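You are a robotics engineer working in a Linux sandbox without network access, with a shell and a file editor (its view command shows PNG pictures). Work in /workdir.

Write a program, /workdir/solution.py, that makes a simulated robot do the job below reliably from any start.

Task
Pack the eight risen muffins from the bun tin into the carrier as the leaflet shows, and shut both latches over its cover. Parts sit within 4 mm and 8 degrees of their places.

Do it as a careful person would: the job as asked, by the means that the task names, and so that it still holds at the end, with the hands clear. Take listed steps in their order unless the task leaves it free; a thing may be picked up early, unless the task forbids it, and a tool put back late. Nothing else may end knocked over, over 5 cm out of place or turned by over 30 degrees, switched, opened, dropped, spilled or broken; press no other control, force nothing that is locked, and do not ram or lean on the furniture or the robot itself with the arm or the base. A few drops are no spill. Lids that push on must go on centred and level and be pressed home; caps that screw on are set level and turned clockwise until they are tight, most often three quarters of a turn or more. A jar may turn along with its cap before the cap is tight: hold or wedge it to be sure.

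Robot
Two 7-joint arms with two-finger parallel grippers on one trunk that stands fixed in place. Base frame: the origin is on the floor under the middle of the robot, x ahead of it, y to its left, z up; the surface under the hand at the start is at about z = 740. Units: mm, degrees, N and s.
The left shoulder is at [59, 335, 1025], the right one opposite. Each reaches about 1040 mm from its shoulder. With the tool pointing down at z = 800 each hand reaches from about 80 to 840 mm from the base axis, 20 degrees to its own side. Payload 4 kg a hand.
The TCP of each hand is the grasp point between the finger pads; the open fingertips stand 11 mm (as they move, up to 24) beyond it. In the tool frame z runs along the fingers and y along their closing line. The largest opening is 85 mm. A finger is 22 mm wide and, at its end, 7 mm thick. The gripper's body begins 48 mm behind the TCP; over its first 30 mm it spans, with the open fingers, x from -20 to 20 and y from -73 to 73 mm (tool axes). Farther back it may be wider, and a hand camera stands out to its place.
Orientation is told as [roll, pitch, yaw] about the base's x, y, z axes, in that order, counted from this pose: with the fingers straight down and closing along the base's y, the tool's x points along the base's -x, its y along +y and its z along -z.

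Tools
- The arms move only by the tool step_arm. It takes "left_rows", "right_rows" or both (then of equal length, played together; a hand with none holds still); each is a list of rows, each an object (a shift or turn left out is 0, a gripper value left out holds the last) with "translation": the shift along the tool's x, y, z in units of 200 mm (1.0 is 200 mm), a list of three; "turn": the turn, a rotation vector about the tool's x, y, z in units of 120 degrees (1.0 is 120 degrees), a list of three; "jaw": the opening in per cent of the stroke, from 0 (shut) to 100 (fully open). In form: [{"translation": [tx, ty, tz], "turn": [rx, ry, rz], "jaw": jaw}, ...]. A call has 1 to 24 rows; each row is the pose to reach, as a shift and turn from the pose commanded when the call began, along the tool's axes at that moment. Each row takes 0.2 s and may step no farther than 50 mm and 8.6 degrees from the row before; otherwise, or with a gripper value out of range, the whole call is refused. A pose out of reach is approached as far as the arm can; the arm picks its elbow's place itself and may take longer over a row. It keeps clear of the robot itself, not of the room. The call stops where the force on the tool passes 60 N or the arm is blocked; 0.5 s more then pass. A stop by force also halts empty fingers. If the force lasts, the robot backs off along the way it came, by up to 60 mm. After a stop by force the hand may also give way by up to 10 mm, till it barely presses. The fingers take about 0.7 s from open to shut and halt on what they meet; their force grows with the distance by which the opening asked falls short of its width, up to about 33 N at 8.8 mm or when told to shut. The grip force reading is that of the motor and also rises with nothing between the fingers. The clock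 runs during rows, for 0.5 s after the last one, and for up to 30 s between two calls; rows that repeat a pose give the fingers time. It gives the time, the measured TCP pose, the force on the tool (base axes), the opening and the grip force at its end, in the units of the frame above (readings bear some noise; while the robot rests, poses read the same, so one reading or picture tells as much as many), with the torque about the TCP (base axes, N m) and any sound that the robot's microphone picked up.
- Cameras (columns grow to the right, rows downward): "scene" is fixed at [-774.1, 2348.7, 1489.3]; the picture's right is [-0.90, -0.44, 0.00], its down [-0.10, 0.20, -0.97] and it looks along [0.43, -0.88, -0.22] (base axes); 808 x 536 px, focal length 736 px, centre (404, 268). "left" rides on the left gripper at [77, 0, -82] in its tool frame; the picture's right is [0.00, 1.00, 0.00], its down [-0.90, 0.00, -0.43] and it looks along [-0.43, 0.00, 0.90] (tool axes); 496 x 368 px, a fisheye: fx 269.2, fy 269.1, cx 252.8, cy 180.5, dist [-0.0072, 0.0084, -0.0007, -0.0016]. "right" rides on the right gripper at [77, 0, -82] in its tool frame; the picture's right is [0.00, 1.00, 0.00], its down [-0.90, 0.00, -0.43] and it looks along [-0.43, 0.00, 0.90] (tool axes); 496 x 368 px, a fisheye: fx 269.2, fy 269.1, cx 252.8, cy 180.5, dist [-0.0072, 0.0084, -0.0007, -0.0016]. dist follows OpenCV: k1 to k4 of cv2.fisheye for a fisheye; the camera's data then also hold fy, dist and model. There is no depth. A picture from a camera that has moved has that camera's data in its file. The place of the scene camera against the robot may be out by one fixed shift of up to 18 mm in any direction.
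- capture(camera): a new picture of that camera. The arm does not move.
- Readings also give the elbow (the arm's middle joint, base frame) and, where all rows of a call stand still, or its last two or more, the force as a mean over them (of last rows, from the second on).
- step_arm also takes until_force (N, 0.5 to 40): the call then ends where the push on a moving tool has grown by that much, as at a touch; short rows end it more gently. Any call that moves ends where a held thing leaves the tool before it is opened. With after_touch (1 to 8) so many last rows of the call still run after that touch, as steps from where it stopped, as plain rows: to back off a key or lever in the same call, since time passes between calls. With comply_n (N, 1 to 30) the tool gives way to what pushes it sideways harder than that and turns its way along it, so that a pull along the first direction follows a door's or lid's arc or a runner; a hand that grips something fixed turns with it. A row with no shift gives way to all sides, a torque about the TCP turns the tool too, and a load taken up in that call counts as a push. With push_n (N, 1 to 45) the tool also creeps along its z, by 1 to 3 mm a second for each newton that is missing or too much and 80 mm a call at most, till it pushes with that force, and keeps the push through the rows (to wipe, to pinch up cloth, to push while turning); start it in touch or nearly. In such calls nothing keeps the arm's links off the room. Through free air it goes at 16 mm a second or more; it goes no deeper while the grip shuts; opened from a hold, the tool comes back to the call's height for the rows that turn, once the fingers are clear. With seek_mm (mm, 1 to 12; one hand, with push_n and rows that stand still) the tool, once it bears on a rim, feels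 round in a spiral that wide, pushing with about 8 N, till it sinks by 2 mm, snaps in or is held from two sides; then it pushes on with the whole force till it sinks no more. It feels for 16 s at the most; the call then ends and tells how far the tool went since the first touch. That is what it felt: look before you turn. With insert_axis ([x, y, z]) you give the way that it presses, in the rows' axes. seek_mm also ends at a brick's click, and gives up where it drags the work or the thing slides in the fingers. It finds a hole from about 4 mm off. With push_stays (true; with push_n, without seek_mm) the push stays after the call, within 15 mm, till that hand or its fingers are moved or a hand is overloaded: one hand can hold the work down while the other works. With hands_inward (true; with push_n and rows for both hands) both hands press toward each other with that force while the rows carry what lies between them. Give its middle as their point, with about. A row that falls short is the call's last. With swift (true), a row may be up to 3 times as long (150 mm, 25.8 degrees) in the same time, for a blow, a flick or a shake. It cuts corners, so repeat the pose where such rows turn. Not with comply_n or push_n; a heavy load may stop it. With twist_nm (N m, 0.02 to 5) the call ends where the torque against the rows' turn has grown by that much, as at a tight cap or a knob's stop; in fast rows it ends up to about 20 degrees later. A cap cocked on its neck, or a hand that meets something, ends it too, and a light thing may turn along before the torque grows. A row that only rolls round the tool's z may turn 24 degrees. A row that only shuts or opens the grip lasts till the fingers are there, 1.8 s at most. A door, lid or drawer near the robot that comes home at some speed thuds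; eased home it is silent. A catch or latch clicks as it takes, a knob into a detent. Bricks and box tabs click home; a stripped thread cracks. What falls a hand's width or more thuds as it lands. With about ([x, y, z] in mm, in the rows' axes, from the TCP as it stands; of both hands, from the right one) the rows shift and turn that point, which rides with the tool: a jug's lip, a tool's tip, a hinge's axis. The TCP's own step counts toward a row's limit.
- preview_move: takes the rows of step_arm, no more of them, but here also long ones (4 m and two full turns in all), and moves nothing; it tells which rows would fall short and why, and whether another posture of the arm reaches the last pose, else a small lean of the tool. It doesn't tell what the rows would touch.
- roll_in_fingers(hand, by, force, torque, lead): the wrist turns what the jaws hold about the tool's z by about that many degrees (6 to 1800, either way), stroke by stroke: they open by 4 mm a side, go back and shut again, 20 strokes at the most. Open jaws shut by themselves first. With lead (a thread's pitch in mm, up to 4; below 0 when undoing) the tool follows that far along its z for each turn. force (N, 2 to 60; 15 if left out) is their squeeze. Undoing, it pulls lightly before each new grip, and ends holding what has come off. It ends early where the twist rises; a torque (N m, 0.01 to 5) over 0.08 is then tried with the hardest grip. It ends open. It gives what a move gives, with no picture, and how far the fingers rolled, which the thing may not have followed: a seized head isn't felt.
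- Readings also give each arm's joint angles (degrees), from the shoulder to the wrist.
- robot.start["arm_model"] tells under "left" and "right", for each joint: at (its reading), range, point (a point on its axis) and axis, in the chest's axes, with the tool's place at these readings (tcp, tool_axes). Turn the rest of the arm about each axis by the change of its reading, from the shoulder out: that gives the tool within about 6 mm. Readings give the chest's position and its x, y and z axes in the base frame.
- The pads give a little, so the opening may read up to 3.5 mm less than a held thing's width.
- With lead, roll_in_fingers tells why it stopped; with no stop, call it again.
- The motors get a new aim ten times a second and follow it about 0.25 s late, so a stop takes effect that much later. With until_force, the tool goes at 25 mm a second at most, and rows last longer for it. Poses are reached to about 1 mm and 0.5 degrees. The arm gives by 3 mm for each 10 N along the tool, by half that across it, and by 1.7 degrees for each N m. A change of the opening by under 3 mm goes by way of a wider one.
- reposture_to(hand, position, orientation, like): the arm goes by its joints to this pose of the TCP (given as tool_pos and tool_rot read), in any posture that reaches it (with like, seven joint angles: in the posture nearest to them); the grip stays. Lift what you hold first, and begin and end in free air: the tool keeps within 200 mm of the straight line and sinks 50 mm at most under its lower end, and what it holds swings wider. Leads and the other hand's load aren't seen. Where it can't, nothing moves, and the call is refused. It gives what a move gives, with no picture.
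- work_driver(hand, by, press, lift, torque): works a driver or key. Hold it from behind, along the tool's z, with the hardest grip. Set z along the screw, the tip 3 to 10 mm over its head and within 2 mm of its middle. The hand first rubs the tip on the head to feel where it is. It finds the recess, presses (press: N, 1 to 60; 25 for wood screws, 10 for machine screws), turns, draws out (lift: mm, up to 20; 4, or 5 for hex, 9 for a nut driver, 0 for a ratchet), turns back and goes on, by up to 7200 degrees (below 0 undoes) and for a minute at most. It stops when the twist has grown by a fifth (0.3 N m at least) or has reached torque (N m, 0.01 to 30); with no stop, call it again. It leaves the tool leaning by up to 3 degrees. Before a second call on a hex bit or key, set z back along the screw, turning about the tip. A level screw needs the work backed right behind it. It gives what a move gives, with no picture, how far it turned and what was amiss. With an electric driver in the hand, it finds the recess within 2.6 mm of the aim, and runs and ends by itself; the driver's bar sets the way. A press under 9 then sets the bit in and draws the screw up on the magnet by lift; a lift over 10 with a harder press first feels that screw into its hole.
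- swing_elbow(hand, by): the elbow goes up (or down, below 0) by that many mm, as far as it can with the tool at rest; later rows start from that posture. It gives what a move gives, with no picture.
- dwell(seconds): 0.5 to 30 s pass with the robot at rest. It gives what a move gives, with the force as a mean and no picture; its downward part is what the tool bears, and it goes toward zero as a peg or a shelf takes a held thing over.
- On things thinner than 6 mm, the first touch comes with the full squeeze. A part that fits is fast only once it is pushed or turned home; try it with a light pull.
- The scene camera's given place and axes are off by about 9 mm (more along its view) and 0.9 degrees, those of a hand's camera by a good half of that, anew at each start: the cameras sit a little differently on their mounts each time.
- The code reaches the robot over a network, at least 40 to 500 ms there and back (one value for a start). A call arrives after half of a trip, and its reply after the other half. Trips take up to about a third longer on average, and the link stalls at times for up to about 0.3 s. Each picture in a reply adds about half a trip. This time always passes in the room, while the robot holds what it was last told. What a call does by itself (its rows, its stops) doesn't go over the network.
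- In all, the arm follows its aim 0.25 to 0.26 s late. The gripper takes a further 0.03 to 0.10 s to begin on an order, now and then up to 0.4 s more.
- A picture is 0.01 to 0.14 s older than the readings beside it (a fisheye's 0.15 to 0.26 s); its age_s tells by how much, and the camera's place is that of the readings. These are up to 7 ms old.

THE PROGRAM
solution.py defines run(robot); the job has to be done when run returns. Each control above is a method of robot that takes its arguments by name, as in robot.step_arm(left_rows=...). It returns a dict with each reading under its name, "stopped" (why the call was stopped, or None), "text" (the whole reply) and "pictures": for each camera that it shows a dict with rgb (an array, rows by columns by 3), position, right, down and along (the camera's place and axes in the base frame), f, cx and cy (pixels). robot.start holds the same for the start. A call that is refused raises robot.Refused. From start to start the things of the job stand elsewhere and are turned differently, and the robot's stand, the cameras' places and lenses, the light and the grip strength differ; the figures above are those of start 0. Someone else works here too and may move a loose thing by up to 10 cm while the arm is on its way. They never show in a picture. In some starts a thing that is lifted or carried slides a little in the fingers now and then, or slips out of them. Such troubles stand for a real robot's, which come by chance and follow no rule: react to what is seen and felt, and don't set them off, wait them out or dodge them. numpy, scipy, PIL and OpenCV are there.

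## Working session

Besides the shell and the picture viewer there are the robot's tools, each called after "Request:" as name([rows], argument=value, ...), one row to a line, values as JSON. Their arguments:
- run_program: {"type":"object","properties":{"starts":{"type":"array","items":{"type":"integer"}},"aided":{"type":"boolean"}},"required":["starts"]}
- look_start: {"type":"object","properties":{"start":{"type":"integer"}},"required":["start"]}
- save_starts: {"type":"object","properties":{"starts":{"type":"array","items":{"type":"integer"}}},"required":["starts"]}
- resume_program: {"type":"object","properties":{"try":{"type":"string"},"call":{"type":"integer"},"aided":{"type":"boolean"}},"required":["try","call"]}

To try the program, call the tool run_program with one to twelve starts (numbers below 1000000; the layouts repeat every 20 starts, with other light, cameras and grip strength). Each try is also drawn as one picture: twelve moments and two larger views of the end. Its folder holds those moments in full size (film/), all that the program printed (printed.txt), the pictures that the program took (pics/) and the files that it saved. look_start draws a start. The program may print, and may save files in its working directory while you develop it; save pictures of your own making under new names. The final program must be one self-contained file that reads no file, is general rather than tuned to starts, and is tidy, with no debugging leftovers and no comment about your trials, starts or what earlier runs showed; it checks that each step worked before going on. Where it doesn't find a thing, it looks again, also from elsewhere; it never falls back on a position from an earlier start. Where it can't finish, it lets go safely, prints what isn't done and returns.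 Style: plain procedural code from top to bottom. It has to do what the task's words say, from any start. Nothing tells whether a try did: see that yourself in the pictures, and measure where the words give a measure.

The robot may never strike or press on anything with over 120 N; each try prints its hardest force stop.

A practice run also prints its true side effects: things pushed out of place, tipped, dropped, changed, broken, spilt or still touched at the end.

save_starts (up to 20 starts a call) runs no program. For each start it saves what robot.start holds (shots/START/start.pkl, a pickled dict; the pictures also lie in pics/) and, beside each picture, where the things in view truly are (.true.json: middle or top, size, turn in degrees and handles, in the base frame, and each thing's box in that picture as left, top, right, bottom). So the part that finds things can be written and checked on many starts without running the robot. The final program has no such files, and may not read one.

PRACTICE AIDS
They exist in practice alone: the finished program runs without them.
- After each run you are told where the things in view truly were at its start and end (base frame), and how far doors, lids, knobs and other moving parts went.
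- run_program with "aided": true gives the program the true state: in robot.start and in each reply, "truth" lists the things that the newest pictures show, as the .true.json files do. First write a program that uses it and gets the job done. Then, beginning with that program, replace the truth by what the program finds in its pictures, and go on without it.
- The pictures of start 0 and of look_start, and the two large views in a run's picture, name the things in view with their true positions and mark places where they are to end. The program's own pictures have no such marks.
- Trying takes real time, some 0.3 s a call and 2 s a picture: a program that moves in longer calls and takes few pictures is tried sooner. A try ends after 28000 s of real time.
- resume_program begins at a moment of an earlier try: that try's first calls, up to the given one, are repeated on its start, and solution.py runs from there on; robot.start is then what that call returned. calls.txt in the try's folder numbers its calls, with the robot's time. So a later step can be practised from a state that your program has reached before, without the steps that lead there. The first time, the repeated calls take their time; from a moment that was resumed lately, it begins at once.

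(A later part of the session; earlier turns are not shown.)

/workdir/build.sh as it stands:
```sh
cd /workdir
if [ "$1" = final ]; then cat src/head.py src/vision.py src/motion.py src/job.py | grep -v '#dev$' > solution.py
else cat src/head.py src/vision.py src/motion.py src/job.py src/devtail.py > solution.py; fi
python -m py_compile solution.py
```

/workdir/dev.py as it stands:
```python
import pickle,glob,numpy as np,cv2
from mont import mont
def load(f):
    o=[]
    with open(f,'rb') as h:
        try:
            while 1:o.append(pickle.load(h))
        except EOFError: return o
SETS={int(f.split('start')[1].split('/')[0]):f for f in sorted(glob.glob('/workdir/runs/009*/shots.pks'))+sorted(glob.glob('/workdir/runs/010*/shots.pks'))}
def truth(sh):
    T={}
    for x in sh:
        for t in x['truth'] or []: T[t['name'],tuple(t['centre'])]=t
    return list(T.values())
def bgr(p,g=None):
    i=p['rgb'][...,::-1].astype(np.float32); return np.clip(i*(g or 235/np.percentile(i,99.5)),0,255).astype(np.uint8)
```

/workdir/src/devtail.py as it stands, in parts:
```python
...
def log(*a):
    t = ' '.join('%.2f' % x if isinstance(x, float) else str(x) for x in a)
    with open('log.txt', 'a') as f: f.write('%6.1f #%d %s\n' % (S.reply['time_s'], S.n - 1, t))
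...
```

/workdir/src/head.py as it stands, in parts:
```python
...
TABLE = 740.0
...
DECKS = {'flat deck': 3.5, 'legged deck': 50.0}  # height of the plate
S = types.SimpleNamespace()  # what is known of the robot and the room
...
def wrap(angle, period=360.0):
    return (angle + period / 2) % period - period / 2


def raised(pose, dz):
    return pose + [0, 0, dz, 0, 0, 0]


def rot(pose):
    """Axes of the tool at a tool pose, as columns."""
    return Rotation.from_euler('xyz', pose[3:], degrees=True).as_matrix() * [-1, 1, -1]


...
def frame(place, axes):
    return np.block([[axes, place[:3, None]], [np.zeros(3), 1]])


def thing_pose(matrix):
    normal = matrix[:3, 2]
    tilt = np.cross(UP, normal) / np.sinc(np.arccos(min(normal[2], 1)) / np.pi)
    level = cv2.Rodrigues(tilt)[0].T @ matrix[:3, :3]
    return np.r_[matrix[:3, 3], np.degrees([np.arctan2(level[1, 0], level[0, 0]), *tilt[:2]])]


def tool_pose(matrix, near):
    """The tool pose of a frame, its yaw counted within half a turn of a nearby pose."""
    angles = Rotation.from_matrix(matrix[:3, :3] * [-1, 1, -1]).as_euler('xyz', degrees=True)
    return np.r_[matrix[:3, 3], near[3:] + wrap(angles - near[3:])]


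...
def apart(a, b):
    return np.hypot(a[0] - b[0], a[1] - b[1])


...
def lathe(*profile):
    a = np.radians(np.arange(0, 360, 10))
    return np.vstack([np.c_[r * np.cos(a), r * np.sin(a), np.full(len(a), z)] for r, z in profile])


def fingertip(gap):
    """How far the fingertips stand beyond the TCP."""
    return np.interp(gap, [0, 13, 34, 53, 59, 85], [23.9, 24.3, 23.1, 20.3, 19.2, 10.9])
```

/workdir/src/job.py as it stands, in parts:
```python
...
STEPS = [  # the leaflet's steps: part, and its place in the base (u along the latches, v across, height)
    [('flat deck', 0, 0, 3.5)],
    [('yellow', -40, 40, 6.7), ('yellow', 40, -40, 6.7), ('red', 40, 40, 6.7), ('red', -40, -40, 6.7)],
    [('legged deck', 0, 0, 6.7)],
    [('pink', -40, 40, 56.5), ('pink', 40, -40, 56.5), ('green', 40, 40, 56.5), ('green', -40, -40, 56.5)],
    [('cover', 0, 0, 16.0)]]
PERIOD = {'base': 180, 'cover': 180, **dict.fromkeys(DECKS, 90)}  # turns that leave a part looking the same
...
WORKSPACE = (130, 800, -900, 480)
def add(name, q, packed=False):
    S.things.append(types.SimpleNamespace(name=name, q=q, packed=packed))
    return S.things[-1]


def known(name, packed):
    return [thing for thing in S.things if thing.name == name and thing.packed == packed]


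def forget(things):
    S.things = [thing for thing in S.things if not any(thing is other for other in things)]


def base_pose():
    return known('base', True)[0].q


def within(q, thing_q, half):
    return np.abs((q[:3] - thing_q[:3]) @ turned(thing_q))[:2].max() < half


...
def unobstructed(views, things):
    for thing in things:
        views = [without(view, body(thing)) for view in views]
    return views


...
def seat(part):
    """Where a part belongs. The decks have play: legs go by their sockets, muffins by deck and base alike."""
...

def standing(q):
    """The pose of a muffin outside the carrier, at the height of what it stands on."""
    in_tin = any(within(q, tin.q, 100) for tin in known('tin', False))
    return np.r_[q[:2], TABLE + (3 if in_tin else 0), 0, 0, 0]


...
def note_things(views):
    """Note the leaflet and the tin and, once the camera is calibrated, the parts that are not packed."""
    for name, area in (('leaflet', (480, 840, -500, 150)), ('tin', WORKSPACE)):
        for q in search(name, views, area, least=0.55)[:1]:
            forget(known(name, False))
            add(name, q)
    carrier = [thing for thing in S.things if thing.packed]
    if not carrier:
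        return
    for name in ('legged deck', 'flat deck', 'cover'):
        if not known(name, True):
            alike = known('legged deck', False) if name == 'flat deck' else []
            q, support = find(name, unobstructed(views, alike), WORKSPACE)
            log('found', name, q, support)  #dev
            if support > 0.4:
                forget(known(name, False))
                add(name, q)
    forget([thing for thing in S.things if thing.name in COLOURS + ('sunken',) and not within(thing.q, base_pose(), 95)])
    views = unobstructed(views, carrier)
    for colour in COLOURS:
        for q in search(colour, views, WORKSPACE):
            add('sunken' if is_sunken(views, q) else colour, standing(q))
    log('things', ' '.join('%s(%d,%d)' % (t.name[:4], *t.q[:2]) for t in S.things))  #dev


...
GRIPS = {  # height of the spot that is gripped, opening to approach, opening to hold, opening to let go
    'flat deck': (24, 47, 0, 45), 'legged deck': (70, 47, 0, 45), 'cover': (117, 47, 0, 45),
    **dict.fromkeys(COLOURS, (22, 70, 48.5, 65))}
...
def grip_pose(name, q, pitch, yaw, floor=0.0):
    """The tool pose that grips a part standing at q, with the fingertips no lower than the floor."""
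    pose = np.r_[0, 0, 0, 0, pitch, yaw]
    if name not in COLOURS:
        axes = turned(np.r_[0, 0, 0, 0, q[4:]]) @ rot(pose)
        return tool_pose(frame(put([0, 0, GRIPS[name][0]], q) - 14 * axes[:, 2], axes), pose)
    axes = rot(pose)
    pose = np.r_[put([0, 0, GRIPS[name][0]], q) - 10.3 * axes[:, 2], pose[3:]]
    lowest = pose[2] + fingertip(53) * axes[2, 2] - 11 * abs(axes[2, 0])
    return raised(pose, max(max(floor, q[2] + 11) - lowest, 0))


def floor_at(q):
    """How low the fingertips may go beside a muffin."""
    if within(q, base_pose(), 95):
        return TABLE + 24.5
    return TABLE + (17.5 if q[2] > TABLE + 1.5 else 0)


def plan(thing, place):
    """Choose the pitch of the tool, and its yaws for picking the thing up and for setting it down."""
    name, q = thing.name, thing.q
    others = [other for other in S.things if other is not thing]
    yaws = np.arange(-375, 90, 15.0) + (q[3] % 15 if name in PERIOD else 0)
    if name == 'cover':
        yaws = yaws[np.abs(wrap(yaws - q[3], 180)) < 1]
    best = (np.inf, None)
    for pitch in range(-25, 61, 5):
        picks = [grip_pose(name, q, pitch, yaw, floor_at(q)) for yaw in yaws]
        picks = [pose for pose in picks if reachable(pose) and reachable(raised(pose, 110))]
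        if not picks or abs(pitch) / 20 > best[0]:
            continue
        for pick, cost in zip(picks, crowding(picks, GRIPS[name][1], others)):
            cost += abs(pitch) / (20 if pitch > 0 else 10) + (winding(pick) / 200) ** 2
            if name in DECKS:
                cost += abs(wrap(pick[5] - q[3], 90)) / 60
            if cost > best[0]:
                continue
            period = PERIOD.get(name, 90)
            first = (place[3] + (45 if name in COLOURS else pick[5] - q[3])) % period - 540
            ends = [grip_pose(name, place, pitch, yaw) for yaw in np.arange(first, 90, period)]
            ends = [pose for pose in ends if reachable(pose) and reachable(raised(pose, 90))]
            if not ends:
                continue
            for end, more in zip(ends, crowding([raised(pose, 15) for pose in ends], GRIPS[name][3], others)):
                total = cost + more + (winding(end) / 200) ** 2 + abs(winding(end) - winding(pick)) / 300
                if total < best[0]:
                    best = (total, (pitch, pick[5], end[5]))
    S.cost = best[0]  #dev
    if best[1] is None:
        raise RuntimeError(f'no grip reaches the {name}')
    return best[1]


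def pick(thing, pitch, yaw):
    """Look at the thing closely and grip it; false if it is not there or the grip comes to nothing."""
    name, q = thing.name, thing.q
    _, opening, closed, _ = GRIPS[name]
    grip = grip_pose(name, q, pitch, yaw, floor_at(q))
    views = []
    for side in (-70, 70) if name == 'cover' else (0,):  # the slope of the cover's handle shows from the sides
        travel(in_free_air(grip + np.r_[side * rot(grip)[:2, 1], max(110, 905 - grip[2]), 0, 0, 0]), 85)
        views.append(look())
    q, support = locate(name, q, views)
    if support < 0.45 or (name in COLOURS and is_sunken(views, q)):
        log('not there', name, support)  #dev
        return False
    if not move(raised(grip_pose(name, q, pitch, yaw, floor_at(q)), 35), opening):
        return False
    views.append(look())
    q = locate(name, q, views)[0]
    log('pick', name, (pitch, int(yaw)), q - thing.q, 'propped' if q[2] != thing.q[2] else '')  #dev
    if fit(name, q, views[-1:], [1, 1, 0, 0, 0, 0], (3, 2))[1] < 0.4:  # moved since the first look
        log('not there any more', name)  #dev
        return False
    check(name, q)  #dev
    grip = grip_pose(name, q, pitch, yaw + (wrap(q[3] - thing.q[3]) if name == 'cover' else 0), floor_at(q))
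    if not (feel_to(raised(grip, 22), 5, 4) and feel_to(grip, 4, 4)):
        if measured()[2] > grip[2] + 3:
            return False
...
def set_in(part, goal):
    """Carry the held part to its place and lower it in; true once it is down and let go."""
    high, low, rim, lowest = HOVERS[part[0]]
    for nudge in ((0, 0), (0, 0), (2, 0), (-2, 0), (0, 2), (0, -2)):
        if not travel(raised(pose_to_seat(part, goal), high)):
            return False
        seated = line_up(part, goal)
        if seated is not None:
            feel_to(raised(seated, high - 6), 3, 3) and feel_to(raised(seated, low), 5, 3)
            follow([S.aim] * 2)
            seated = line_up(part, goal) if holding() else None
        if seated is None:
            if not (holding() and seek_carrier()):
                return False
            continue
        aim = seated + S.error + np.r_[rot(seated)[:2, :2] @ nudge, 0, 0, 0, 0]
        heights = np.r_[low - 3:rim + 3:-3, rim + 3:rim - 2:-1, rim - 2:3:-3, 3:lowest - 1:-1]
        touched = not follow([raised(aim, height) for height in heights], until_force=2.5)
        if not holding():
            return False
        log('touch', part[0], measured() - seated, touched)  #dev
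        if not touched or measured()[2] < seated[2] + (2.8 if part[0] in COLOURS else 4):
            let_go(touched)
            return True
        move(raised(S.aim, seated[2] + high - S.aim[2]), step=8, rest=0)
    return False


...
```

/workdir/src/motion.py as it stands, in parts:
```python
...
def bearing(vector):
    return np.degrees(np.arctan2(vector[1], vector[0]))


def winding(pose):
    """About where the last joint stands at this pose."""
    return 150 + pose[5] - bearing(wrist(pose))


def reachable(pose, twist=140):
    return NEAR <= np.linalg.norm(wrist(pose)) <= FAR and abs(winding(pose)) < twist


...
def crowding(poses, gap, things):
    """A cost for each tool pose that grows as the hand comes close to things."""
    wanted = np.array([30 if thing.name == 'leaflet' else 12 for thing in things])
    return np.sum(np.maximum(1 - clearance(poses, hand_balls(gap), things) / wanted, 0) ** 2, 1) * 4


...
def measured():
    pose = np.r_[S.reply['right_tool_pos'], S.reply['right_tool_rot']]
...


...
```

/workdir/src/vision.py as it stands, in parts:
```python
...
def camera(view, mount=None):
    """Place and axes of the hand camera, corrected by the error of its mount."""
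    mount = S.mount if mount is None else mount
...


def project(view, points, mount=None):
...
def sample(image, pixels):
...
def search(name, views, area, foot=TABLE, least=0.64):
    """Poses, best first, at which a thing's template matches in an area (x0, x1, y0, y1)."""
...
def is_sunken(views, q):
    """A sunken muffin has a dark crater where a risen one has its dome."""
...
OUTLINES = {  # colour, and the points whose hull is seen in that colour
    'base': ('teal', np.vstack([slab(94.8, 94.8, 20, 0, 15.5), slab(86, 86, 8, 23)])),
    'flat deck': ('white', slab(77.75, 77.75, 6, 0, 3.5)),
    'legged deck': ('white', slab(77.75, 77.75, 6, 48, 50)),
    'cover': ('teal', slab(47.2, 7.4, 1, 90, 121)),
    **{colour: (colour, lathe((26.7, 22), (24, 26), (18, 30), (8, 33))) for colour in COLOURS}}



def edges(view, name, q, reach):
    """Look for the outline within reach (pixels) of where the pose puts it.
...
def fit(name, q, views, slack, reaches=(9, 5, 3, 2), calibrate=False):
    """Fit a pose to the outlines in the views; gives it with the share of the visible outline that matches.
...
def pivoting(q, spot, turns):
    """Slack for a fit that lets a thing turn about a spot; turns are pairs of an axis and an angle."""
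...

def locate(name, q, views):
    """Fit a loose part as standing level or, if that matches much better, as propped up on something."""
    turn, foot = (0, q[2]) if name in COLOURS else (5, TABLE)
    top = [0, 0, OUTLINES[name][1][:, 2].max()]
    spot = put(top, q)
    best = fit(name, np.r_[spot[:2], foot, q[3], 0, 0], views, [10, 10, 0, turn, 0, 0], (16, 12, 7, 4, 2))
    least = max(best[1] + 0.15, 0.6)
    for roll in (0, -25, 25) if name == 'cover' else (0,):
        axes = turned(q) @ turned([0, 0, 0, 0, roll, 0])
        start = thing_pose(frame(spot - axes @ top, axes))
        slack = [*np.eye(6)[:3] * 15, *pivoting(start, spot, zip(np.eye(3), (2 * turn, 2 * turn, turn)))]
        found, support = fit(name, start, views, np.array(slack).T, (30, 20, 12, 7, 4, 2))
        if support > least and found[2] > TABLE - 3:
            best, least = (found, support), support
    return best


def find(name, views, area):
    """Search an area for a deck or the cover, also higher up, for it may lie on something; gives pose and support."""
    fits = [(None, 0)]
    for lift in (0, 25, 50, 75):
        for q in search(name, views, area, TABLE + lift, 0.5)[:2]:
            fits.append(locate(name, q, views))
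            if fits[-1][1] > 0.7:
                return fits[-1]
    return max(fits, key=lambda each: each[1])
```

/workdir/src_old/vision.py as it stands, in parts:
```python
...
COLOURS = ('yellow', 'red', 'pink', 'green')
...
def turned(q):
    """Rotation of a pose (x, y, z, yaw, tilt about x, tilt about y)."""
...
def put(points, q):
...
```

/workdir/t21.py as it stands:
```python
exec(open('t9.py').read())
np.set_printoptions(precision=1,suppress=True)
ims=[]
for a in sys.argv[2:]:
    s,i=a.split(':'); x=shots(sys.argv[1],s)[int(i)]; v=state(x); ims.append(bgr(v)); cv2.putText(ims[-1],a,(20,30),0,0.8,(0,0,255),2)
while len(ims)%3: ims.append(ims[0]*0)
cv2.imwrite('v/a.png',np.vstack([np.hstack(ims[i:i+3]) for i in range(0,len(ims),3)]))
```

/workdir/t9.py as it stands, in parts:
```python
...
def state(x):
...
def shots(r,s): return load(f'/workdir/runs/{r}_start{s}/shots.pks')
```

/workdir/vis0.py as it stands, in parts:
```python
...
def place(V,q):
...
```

```bash
cd /workdir && python t21.py 029 206:46 206:62 211:36 214:28 217:28 215:30 218:100 210:28 210:50
```

```text
(no output)
```

View /workdir/v/a.png

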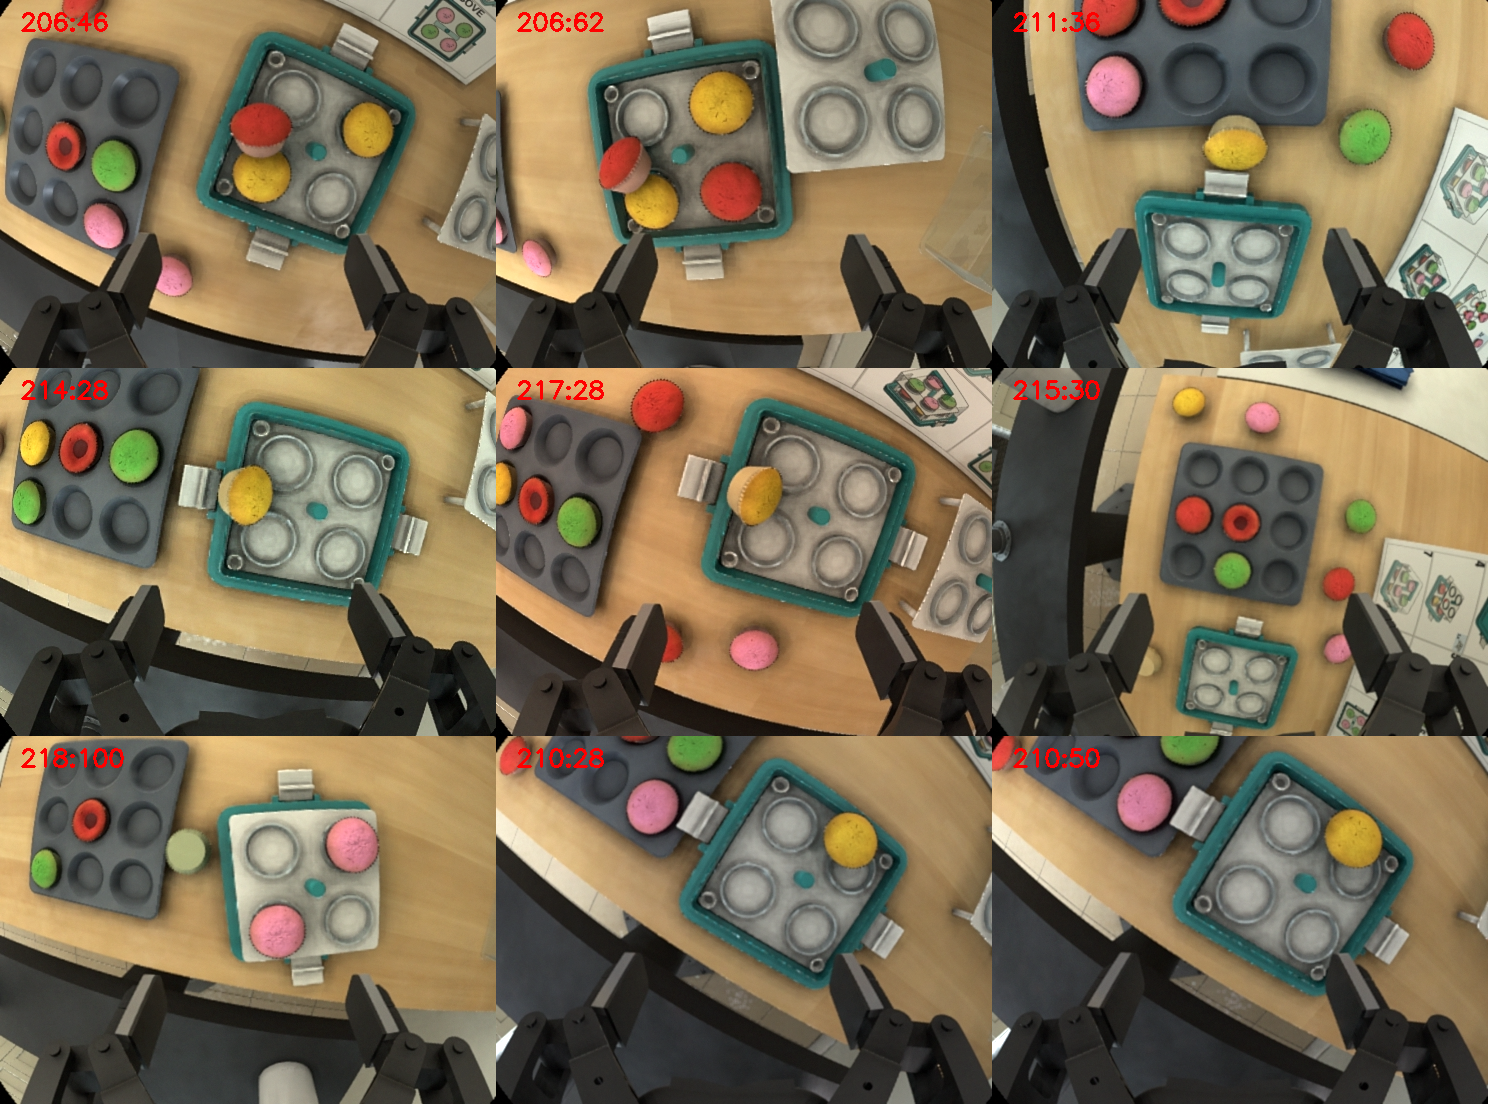

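```bash
cd /workdir && cat t23.py; cat t24.py; grep -c "" runs/029_start2*/log.txt; grep -h "things" runs/029_start211/log.txt | cut -c1-60 | head -5
```

```text
exec(open('t9.py').read())
import time,re
np.set_printoptions(precision=1,suppress=True)
# survey views: find() against truth
for f in sorted(sum([glob.glob(f'runs/{r}/shots.pks') for r in sys.argv[2:]],[])):
    X=load(f); ends=[int(m) for m in re.findall(r'#(\d+) things',open(f.replace('shots.pks','log.txt')).read())]
    for e in ends[1:12]:
        idx=range(0,6) if e==9 else range(e-5,e+1)
        V=[state(X[i]) for i in idx]; state(X[min(e+1,len(X)-1)])
        T={t['name']:t for i in idx for t in X[i]['truth']}
        for name in ('legged deck','flat deck','cover'):
            t=T.get(NM.get(name,name))
            if not t or known(name,True): continue
            if sys.argv[1]=='tilt' and t['tilt']<1 and t['centre'][2] in (756,779,801): continue
            W=unobstructed(V,known('legged deck',False)) if name=='flat deck' else V
            t0=time.time(); r=find(name,W,WORKSPACE)
            if r is None: print(f[5:17],e,name,'NONE',t['centre'],t['tilt']); continue
            q,s=r; d=put([0,0,t['size'][2]/2],q)-t['centre']
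            if sys.argv[1]=='tilt' or s<0.75 or np.linalg.norm(d)>3: print(f[5:17],e,name[:4],d,'tilt %.0f/%d sup %.2f %.1fs'%(np.hypot(*q[4:]),t['tilt'],s,time.time()-t0))
exec(open('t9.py').read())
import time,re
np.set_printoptions(precision=1,suppress=True)
R={};G=[]
for f in sorted(sum([glob.glob(f'runs/{r}/shots.pks') for r in sys.argv[1:]],[])):
    X=load(f); L=open(f.replace('shots.pks','log.txt')).read()
    for e,name in re.findall(r'#(\d+) pick (\w+(?: deck)?)',L):
        e=int(e); V=[state(X[e-1]),state(X[e])]
        th=min(known(name,False),key=lambda t:apart(t.q,X[e]['pose']))
        q1,s1=locate(name,th.q,V[:1]); q2,s2=locate(name,q1,V); s3=fit(name,q2,V[1:],[1,1,0,0,0,0],(3,2))[1]
        try: T,t=tq(X[e],name,q2)
        except ValueError: continue
        d=put([0,0,t['size'][2]/2],q2)-t['centre']; odd=q2[2]!=th.q[2] or q1[2]!=th.q[2]
        R.setdefault(name if name not in COLOURS else 'muffin',[]).append((s1,s2,s3,np.hypot(*d[:2])))
        if min(s1,s3)<0.6 or np.linalg.norm(d)>2.5 or (odd and t['tilt']<1 and t['centre'][2] in (756,759,779,801)): print(f[5:17],e,name[:4],d,'z1 %.0f tilt %.0f %.0f/%d sup %.2f %.2f %.2f'%(q1[2],np.hypot(*q1[4:]),np.hypot(*q2[4:]),t['tilt'],s1,s2,s3))
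np.set_printoptions(precision=2)
for k,v in R.items(): print(k,len(v),np.percentile(v,[0,5,50,100],axis=0).T.tolist().__str__()[:0],*np.percentile(v,[0,5,50,100],axis=0).T)
runs/029_start206/log.txt:149
runs/029_start210/log.txt:242
runs/029_start211/log.txt:86
runs/029_start213/log.txt:200
runs/029_start214/log.txt:91
runs/029_start215/log.txt:95
runs/029_start217/log.txt:104
runs/029_start218/log.txt:206
  63.8 #9 things base(431,-122) leaf(675,-125) tin(420,165) 
 139.2 #19 things base(431,-121) leaf(675,-125) tin(420,165)
 250.6 #35 things base(431,-121) flat(431,-122) leaf(675,-12
 312.3 #44 things base(431,-122) flat(431,-122) leaf(675,-12
 369.1 #53 things base(431,-122) flat(431,-122) leaf(675,-12
```

```bash
cd /workdir && cp -r src src_029 && python - <<'EOF'
exec(open('t9.py').read())
# paper colours of upturned and tilted muffins
for s,i,n in (('215',30,'yellow'),('215',31,'yellow'),('218',100,'green'),('206',46,'red'),('217',28,'yellow')):
    X=shots('029',s); x=X[i]; v=state(x)
    T=[t for t in x['truth'] if t['name']==f'small {n} muffin' and t.get('tilt',0)>20]
    print(s,i,T)
EOF
```

```text
215 30 [{'name': 'small yellow muffin', 'centre': [346.0, -148.0, 756.0], 'size': [54.0, 54.0, 33.0], 'yaw': -142.0, 'tilt': 180, 'foot_top_z': [740.0, 773.0]}]
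215 31 [{'name': 'small yellow muffin', 'centre': [346.0, -148.0, 756.0], 'size': [54.0, 54.0, 33.0], 'yaw': -142.0, 'tilt': 180, 'foot_top_z': [740.0, 773.0]}]
218 100 [{'name': 'small green muffin', 'centre': [398.0, -126.0, 757.0], 'size': [54.0, 54.0, 33.0], 'yaw': -82.0, 'tilt': 172, 'foot_top_z': [737.0, 778.0]}]
206 46 [{'name': 'small red muffin', 'centre': [454.0, -140.0, 774.0], 'size': [54.0, 54.0, 33.0], 'yaw': 40.0, 'tilt': 48, 'foot_top_z': [739.0, 809.0]}]
217 28 [{'name': 'small yellow muffin', 'centre': [515.0, -76.0, 774.0], 'size': [54.0, 54.0, 33.0], 'yaw': 101.0, 'tilt': 55, 'foot_top_z': [740.0, 808.0]}]
```

```bash
cd /workdir && python - <<'EOF'
import re
p='src/vision.py'; s=open(p).read()
a=s.index('def locate('); b=s.index('def find(')
s=s[:a]+'''def locate(name, q, views, foot=TABLE):
    """Fit a loose part as standing level on this foot or, if that matches much better, as propped up on something."""
    top = [0, 0, 26 if name in COLOURS else OUTLINES[name][1][:, 2].max()]
    spot, turn, tilt, leans = put(top, q), 5, 10, [(0, 0)]
    if name == 'cover':
        leans += [(-25, 0), (25, 0)]
    if name in COLOURS:  # a muffin's tilt shows only in several views
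        turn, tilt = 0, 20 * (len(views) > 2)
        leans += [(45 * np.cos(a), 45 * np.sin(a)) for a in np.radians(range(0, 360, 60)) if tilt]
    best = fit(name, np.r_[spot[:2], foot, q[3], 0, 0], views, [10, 10, 0, turn, 0, 0], (16, 12, 7, 4, 2))
    least = max(best[1] + 0.15, 0.6)
    for lean in leans if least < 1 else []:
        axes = turned(q) @ turned([0, 0, 0, 0, *lean])
        start = thing_pose(frame(spot - axes @ top, axes))
        slack = [*np.eye(6)[:3] * 15, *pivoting(start, spot, zip(np.eye(3), (tilt, tilt, turn)))]
        found, support = fit(name, start, views, np.array(slack).T, (30, 20, 12, 7, 4, 2))
        if support > least and found[2] > TABLE - 3:
            best, least = (found, support), support
    return best


'''+s[b:]
s=s.replace('"""Search an area for a deck or the cover, also higher up, for it may lie on something; gives pose and support."""','"""Search an area for a part, also higher up, for it may lie on something; gives its pose and support."""')
s=s.replace("for colour in COLOURS}}\n\n\n\n","for colour in COLOURS}}\n\n\n")
open(p,'w').write(s)
EOF
sh build.sh; cat > t28.py <<'EOF'
exec(open('t9.py').read())
import time,re
np.set_printoptions(precision=1,suppress=True)
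# survey views: find() of odd muffins against truth
for f in sorted(sum([glob.glob(f'runs/{r}/shots.pks') for r in sys.argv[1:]],[])):
    X=load(f); ends=[int(m) for m in re.findall(r'#(\d+) things',open(f.replace('shots.pks','log.txt')).read())]; n=0
    for e in ends[1:]:
        idx=range(e-5,e+1)
        V=[state(X[i]) for i in idx]; state(X[min(e+1,len(X)-1)])
        T={(t['name'],tuple(t['centre'])):t for i in idx for t in X[i]['truth']}
        for t in T.values():
            if 'muffin' not in t['name'] or not 5<t['tilt']<130 or n>3: continue
            name=t['name'].split()[1]; n+=1
            others=[types.SimpleNamespace(name=name,q=np.r_[u['centre'][:2],u['centre'][2]-16.3,0,0,0]) for u in T.values() if u is not t and name in u['name']]
            W=unobstructed(V,others)
            t0=time.time(); q,s=find(name,W,WORKSPACE)
            if q is None: print(f[5:17],e,name,'NONE',t['centre'],t['tilt']); continue
            d=put([0,0,16.3],q)-t['centre']
            print(f[5:17],e,name[:4],d,q[4:],'tilt %.0f/%d sup %.2f %.1fs'%(np.hypot(*q[4:]),t['tilt'],s,time.time()-t0))
EOF
python t28.py '029*'
```

```text
029_start206 53 red [-84.  205.1 -17.7] [0. 0.] tilt 0/48 sup 1.00 0.4s
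029_start206 68 red [-31.3 319.5 -17.7] [0. 0.] tilt 0/49 sup 0.98 0.2s
029_start206 78 red [-29.1 312.9 -17.7] [0. 0.] tilt 0/52 sup 1.00 0.2s
029_start206 86 red [-29.1 313.1 -17.7] [0. 0.] tilt 0/52 sup 1.00 0.2s
029_start210 35 yell [ 0.6 -1.1 -1. ] [-7.4  4.8] tilt 9/10 sup 1.00 2.7s
029_start210 57 yell [ 0.1 -0.6 -1.2] [-12.3   7.2] tilt 14/14 sup 1.00 2.6s
029_start210 79 yell [ 0.2 -0.8 -0.9] [-9.6  5.1] tilt 11/10 sup 0.99 2.7s
029_start210 105 red [ 53.3 181.  -17.7] [0. 0.] tilt 0/53 sup 1.00 0.2s
029_start211 35 yell [-0.3  0.2  1.4] [28.6  2.2] tilt 29/34 sup 0.95 3.9s
029_start211 44 yell [0.  0.7 0.5] [27.8  1.7] tilt 28/34 sup 0.89 3.7s
029_start211 53 yell [-0.7  0.7  0.5] [30.9  5.6] tilt 31/34 sup 0.93 3.6s
029_start211 62 yell [0.1 0.2 1.1] [29.6  4.1] tilt 30/34 sup 0.93 3.7s
029_start214 35 yell [-0.   2.5 -0.1] [40.8  2.1] tilt 41/47 sup 0.88 3.3s
029_start214 44 yell [0.1 2.5 0.6] [48.2  3.4] tilt 48/47 sup 0.94 2.7s
029_start214 53 yell [-0.3  1.9 -0.2] [47.4  3. ] tilt 48/47 sup 0.92 2.7s
029_start214 62 yell [0.3 1.9 0.4] [46.9  2.4] tilt 47/47 sup 0.90 2.8s
029_start217 35 yell [-0.7  1.2  0.2] [56.7 -2.2] tilt 57/55 sup 0.85 3.8s
029_start217 47 yell [-0.8 -0.6  1.2] [48.  -0.6] tilt 48/55 sup 0.67 9.4s
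029_start217 55 yell [-0.8  0.8 -0.4] [56.1 -0.6] tilt 56/55 sup 0.89 4.5s
029_start217 63 yell [-0.9  0.9  0.7] [55.6 -1. ] tilt 56/55 sup 0.91 4.0s
```

```bash
cd /workdir && python - <<'EOF'
p='src/job.py'; s=open(p).read()
def rep(a,b):
    global s
    assert s.count(a)==1,a
    s=s.replace(a,b)
rep('''def standing(q):
    """The pose of a muffin outside the carrier, at the height of what it stands on."""
    in_tin = any(within(q, tin.q, 100) for tin in known('tin', False))
    return np.r_[q[:2], TABLE + (3 if in_tin else 0), 0, 0, 0]
''','''def in_tin(q):
    return any(within(q, tin.q, 100) for tin in known('tin', False))


def ground(name, q):
    """The height at which a loose part stands if nothing props it up."""
    return TABLE + (3 if name in COLOURS and in_tin(q) else 0)
''')
rep('''    forget([thing for thing in S.things if thing.name in COLOURS + ('sunken',) and not within(thing.q, base_pose(), 95)])
    views = unobstructed(views, carrier)
    for colour in COLOURS:
        for q in search(colour, views, WORKSPACE):
            add('sunken' if is_sunken(views, q) else colour, standing(q))
''','''    forget([thing for thing in S.things if thing.name in COLOURS + ('sunken',) and not thing.packed])
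    beside = unobstructed(views, carrier)
    for colour in COLOURS:
        for q in search(colour, beside, WORKSPACE):
            add('sunken' if is_sunken(beside, q) else colour, locate(colour, q, views, ground(colour, q))[0])
        found = known(colour, True) + known(colour, False)
        if len(found) < 2:  # one may have fallen into the carrier or onto its side
            q, support = find(colour, unobstructed(views, found + known('sunken', False)), WORKSPACE)
            log('found', colour, q, support)  #dev
            if support > 0.5:
                add(colour, q)
''')
rep('''    pose = np.r_[0, 0, 0, 0, pitch, yaw]
    if name not in COLOURS:
        axes = turned(np.r_[0, 0, 0, 0, q[4:]]) @ rot(pose)
        return tool_pose(frame(put([0, 0, GRIPS[name][0]], q) - 14 * axes[:, 2], axes), pose)
    axes = rot(pose)
    pose = np.r_[put([0, 0, GRIPS[name][0]], q) - 10.3 * axes[:, 2], pose[3:]]
    lowest = pose[2] + fingertip(53) * axes[2, 2] - 11 * abs(axes[2, 0])
    return raised(pose, max(max(floor, q[2] + 11) - lowest, 0))
''','''    pose, spot = np.r_[0, 0, 0, 0, pitch, yaw], put([0, 0, GRIPS[name][0]], q)
    axes = turned(np.r_[0, 0, 0, 0, q[4:]]) @ rot(pose)
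    if name not in COLOURS:
        return tool_pose(frame(spot - 14 * axes[:, 2], axes), pose)
    pose = tool_pose(frame(spot - 10.3 * axes[:, 2], axes), pose)
    lowest = pose[2] + fingertip(53) * axes[2, 2] - 11 * abs(axes[2, 0]) - 30 * abs(axes[2, 1])
    return raised(pose, max(max(floor, spot[2] - 11) - lowest, 0))
''')
rep('''"""The tool pose that grips a part standing at q, with the fingertips no lower than the floor."""''',
    '''"""The tool pose that grips a part at q, tilted along with it, with the fingertips no lower than the floor."""''')
rep('''    return TABLE + (17.5 if q[2] > TABLE + 1.5 else 0)
''','''    return TABLE + (17.5 if in_tin(q) else 0)


def awkward(pose):
    """A cost for leaning the tool, most of all sideways or toward its camera, and for winding it up."""
    return abs(pose[3]) / 10 + abs(pose[4]) / (40 if pose[4] > 0 else 20) + (winding(pose) / 200) ** 2
''')
rep('''        picks = [pose for pose in picks if reachable(pose) and reachable(raised(pose, 110))]
        if not picks or abs(pitch) / 20 > best[0]:
            continue
        for pick, cost in zip(picks, crowding(picks, GRIPS[name][1], others)):
            cost += abs(pitch) / (20 if pitch > 0 else 10) + (winding(pick) / 200) ** 2
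            if name in DECKS:
                cost += abs(wrap(pick[5] - q[3], 90)) / 60
            if cost > best[0]:
                continue
            period = PERIOD.get(name, 90)
            first = (place[3] + (45 if name in COLOURS else pick[5] - q[3])) % period - 540
            ends = [grip_pose(name, place, pitch, yaw) for yaw in np.arange(first, 90, period)]
''','''        for yaw, pick, cost in zip(yaws, picks, crowding(picks, GRIPS[name][1], others)):
            cost += awkward(pick) + (abs(wrap(yaw - q[3], 90)) / 60 if name in DECKS else 0)
            if cost > best[0] or not (-36 < pick[4] < 61 and reachable(pick) and reachable(raised(pick, 110))):
                continue
            period = PERIOD.get(name, 90)
            first = (place[3] + (45 if name in COLOURS else yaw - q[3])) % period - 540
            ends = [grip_pose(name, place, pitch, turn) for turn in np.arange(first, 90, period)]
''')
rep('''                total = cost + more + (winding(end) / 200) ** 2 + abs(winding(end) - winding(pick)) / 300
                if total < best[0]:
                    best = (total, (pitch, pick[5], end[5]))
''','''                total = cost + more + awkward(end) + abs(winding(end) - winding(pick)) / 300
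                if total < best[0]:
                    best = (total, (pitch, yaw, end[5]))
''')
rep('''    for side in (-70, 70) if name == 'cover' else (0,):  # the slope of the cover's handle shows from the sides
''','''    for side in (-70, 70) if name == 'cover' or q[4:].any() else (0,):  # a tilt shows best from two sides
''')
rep('''    q, support = locate(name, q, views)
    if support < 0.45''','''    q, support = locate(name, q, views, ground(name, q))
    if support < 0.45''')
rep('''    q = locate(name, q, views)[0]
''','''    q = locate(name, q, views, ground(name, q))[0]
''')
open(p,'w').write(s)
EOF
sh build.sh; grep -n "standing(" src/*.py; sed -i "s/if u is not t and name in u\['name'\]/if u is not t and (name in u['name'] or 'sunk' in u['name'])/" t28.py; python t28.py '029_start206' '029_start210' | grep red; grep -o '"name": "[^"]*"' shots/0/pics/*right*.true.json | cut -d: -f2- | sort | uniq | head -30
```

```text
029_start206 53 red [-0.1 -0.1  0.1] [-19.   45.1] tilt 49/48 sup 0.96 3.7s
029_start206 68 red [-0.4 -0.7 -0.1] [-30.3  40.1] tilt 50/49 sup 0.93 3.8s
029_start206 78 red [ 0.3 -0.8  0.5] [-13.6  50. ] tilt 52/52 sup 0.95 3.8s
029_start206 86 red [ 0.2 -0.5 -0.4] [-14.6  49.2] tilt 51/52 sup 0.94 3.8s
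029_start210 105 red NONE [367.0, -66.0, 774.0] 53
 "bun tin"
 "carrier base"
 "carrier cover"
 "carrier leaflet"
 "carrier left latch"
 "flat deck"
 "legged deck"
 "small green muffin"
 "small pink muffin"
 "small red muffin"
 "small yellow muffin"
 "sunken muffin"
```

```bash
cd /workdir && cat > t29.py <<'EOF'
exec(open('t9.py').read())
# crops around a true place: run start x y z shots...
ims=[]
for a in sys.argv[2:]:
    s,c,r=a.split(':'); c=np.array(eval(c),float); X=shots(sys.argv[1],s)
    row=[]
    for i in range(int(r)-5,int(r)+1):
        v=state(X[i]); p=project(v,c); M=np.array([[3,0,3*(40-p[0])],[0,3,3*(40-p[1])]])
        row.append(cv2.warpAffine(bgr(v),M,(240,240),flags=cv2.INTER_CUBIC))
    ims.append(np.hstack(row))
cv2.imwrite('v/a.png',np.vstack(ims))
EOF
python t29.py 029 210:367,-66,774:105 215:346,-148,756:35 218:398,-126,757:107
```

```text
(no output)
```

View /workdir/v/a.png

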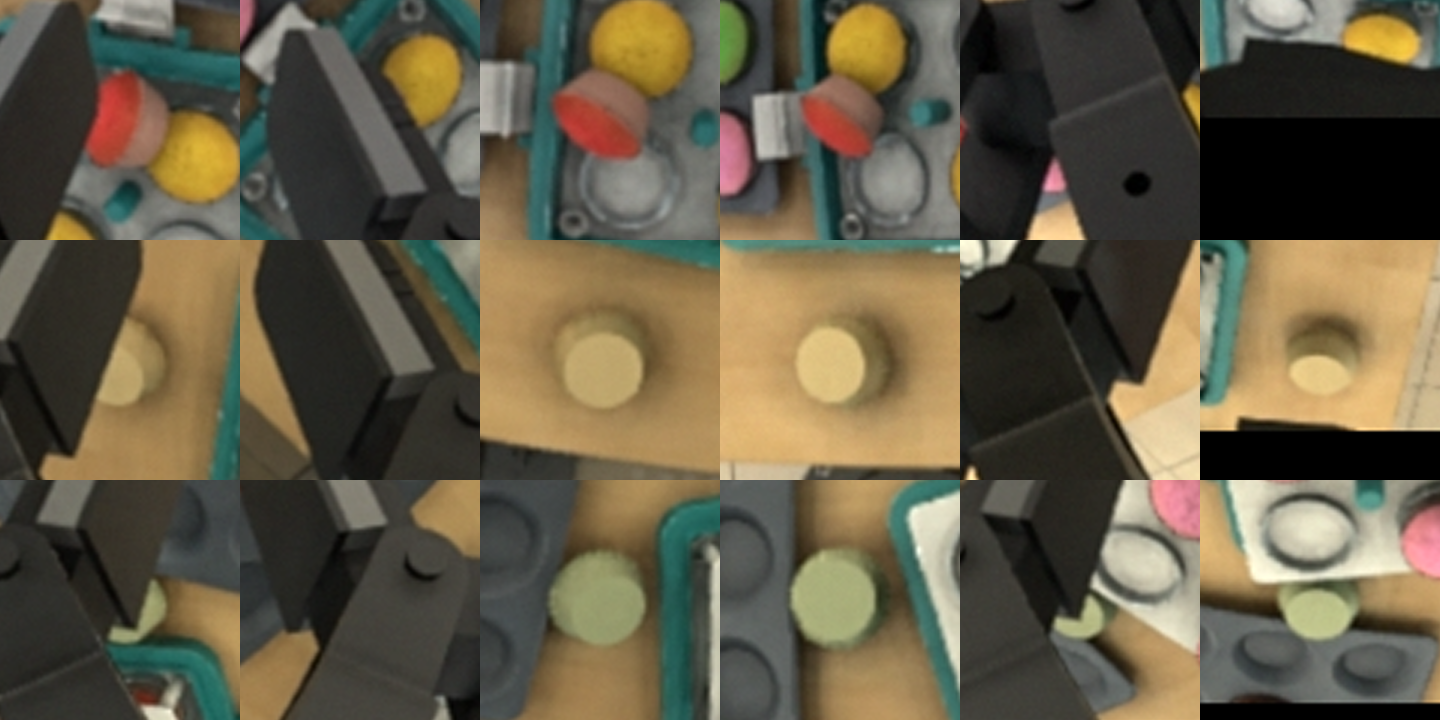

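```bash
cd /workdir && ls runs/029_start213; cat runs/029_start213/printed.txt | head; cat > t30.py <<'EOF'
exec(open('t9.py').read())
np.set_printoptions(precision=2,suppress=True)
def wc(v,pts):
    at=project(v,pts[None]); 
    if sample(v['seen'],at).min()<0.99: return None
    c=sample(v['rgb'],at)[0]*S.gain+2
    w,k=np.log(c[:,0]/c[:,1]),np.log(c[:,2]/c[:,1]); return np.r_[np.percentile(w,[10,50,90]),np.percentile(k,[10,50,90]),np.median(c[:,1])]
for s,c,r in (('215',(346,-148,740),(30,60)),('218',(398,-126,741),(100,120))):
    X=shots('029',s)
    for i in range(*r):
        v=state(X[i]); q=np.r_[c,0,0,0.]
        a=wc(v,put(lathe((5,33),(12,33)),q)); b=wc(v,put(lathe((45,0),(55,0)),q))
        if a is not None and i%2: print(s,i,a,b)
# paper sides of standing muffins on the table, all colours
R={}
for f in sorted(glob.glob('runs/02[67]_start*/shots.pks')):
    X=load(f); state(X[10]); G=S.gain; M=S.mount
    for x in X[:10]:
        v=state(x); S.gain,S.mount=G,M
        for t in x['truth']:
            if 'small' in t['name'] and t['centre'][2]==756:
                d=camera(v)[0]-t['centre']; el=np.degrees(np.arctan2(d[2],np.hypot(*d[:2])))
                if el>52: continue
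                a=np.radians(bearing(d)+np.arange(-30,31,10)); p=np.c_[21*np.cos(a),21*np.sin(a),np.full(len(a),-9.)]+t['centre']
                r=wc(v,p)
                if r is not None: R.setdefault(t['name'],[]).append(r[[1,4,6]])
for k,v in R.items(): print(k,len(v),*np.percentile(v,[10,50,90],axis=0).T)
EOF
python t30.py
```

```text
calls.txt
film
film.png
log.txt
pics
printed.txt
shots.pks
solution.py
Done: the muffins are packed and both latches are shut.
215 33 [  0.16   0.17   0.18  -0.41  -0.4   -0.4  163.07] [  0.22   0.23   0.26  -0.45  -0.42  -0.4  130.49]
215 45 [  0.16   0.17   0.18  -0.41  -0.41  -0.4  168.6 ] [  0.22   0.24   0.26  -0.46  -0.43  -0.41 134.66]
215 53 [  0.16   0.17   0.18  -0.41  -0.4   -0.39 160.48] [  0.21   0.24   0.25  -0.45  -0.42  -0.4  130.32]
215 59 [  0.17   0.17   0.18  -0.43  -0.42  -0.41 155.31] [  0.24   0.25   0.27  -0.5   -0.48  -0.46 125.75]
218 101 [ -0.     0.     0.01  -0.36  -0.36  -0.35 192.62] [ -0.01   0.05   0.23  -0.45  -0.19  -0.05 137.97]
218 105 [ -0.01   0.     0.01  -0.37  -0.37  -0.36 180.5 ] [ -0.26   0.05   0.23  -0.46  -0.15  -0.04 119.25]
218 111 [ -0.01   0.     0.01  -0.37  -0.37  -0.36 175.47] None
218 113 [ -0.     0.     0.01  -0.36  -0.36  -0.35 179.83] [ -0.45   0.05   0.24  -0.94  -0.44  -0.06 144.38]
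218 115 [ -0.01  -0.     0.01  -0.38  -0.38  -0.37 173.59] [-0.61 -0.    0.24 -0.49 -0.29 -0.04 95.28]
218 117 [ -0.01   0.     0.    -0.37  -0.36  -0.36 163.93] [ -0.44   0.04   0.29  -0.93  -0.43  -0.08 124.58]
small yellow muffin 47 [0.18 0.22 0.28] [-0.61 -0.52 -0.46] [ 60.31  77.75 101.67]
small pink muffin 40 [0.26 0.29 0.34] [-0.32 -0.25 -0.16] [63.51 73.16 86.9 ]
small red muffin 29 [0.32 0.37 0.44] [-0.41 -0.31 -0.26] [46.5  67.47 81.83]
small green muffin 20 [0.03 0.06 0.08] [-0.62 -0.46 -0.41] [57.05 77.22 90.61]
```

```bash
cd /workdir && python - <<'EOF'
p='src/vision.py'; s=open(p).read()
a="for q in search(name, views, area, TABLE + lift, 0.5)[:2]:"
assert a in s
s=s.replace(a,"for q in search(name, views, area, TABLE + lift, 0.3 if name in COLOURS else 0.5)[:2]:")
open(p,'w').write(s)
p='src/job.py'; s=open(p).read()
a='''    for nudge in ((0, 0), (0, 0), (2, 0), (-2, 0), (0, 2), (0, -2)):
'''
b='''    for attempt, nudge in enumerate(((0, 0), (0, 0), (2, 0), (-2, 0), (0, 2), (0, -2))):
'''
assert a in s; s=s.replace(a,b)
a='''        if not touched or measured()[2] < seated[2] + (2.8 if part[0] in COLOURS else 4):
'''
b='''        short = 2.8 + 0.8 * attempt if part[0] in COLOURS else 4  # a muffin held askew touches down early
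        if not touched or measured()[2] < seated[2] + short:
'''
assert a in s; s=s.replace(a,b)
open(p,'w').write(s)
EOF
sh build.sh; python t28.py '029_start210' | grep red
cat > t31.py <<'EOF'
exec(open('t9.py').read())
import time,re
np.set_printoptions(precision=1,suppress=True)
# first surveys: note_things against truth, and plans
for f in sorted(sum([glob.glob(f'runs/{r}/shots.pks') for r in sys.argv[1:]],[])):
    X=load(f); V=[state(x) for x in X[:6]]; state(X[10])
    T={(t['name'],tuple(t['centre'])):t for x in X[:6] for t in x['truth']}
    t0=time.time(); note_things(V); dt=time.time()-t0; out=[]; worst=0
    for th in S.things:
        if th.name in COLOURS+('sunken',):
            t=min([t for t in T.values() if 'muffin' in t['name']],key=lambda t:apart(t['centre'],th.q))
            d=put([0,0,16.3],th.q)-t['centre']
            if th.name!='sunken': worst=max(worst,np.linalg.norm(d))
            if th.name not in t['name'] or (th.name!='sunken' and (th.q[4:].any() or np.linalg.norm(d)>2.5)): out.append((th.name,d,th.q[4:]))
    t0=time.time(); plan(known('yellow',False)[0],seat(STEPS[1][0])); dp=time.time()-t0
    print(f[5:17],sum(t.name in COLOURS for t in S.things),'%.1f %.1fs %.1fs'%(worst,dt,dp),out)
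EOF
python t31.py '02[67]_start*'
```

```text
029_start210 105 red [ 1.  -0.1 -1.6] [-23.  -49.1] tilt 54/53 sup 0.86 3.0s
026_start161 8 1.4 4.3s 0.5s []
026_start167 8 1.6 3.9s 0.9s []
026_start168 8 2.0 4.0s 0.6s []
026_start173 8 1.2 4.1s 0.7s []
026_start185 8 2.1 3.6s 0.5s []
026_start192 8 0.8 4.2s 0.9s []
027_start200 8 2.0 4.3s 0.7s []
027_start201 8 1.0 4.1s 0.7s []
027_start202 8 1.7 4.8s 0.7s []
027_start204 8 2.0 4.3s 0.8s []
027_start206 8 1.7 4.8s 0.6s []
027_start207 8 2.4 4.3s 0.9s []
027_start209 8 1.7 4.2s 0.7s []
027_start210 8 1.5 4.8s 0.5s []
```

```bash
cd /workdir && sh build.sh && cat src/inject2.py >> solution.py && echo "WHICH = {'cover':2,'yellow':1,'red':1,'pink':1}" >> solution.py
```

```text
(no output)
```

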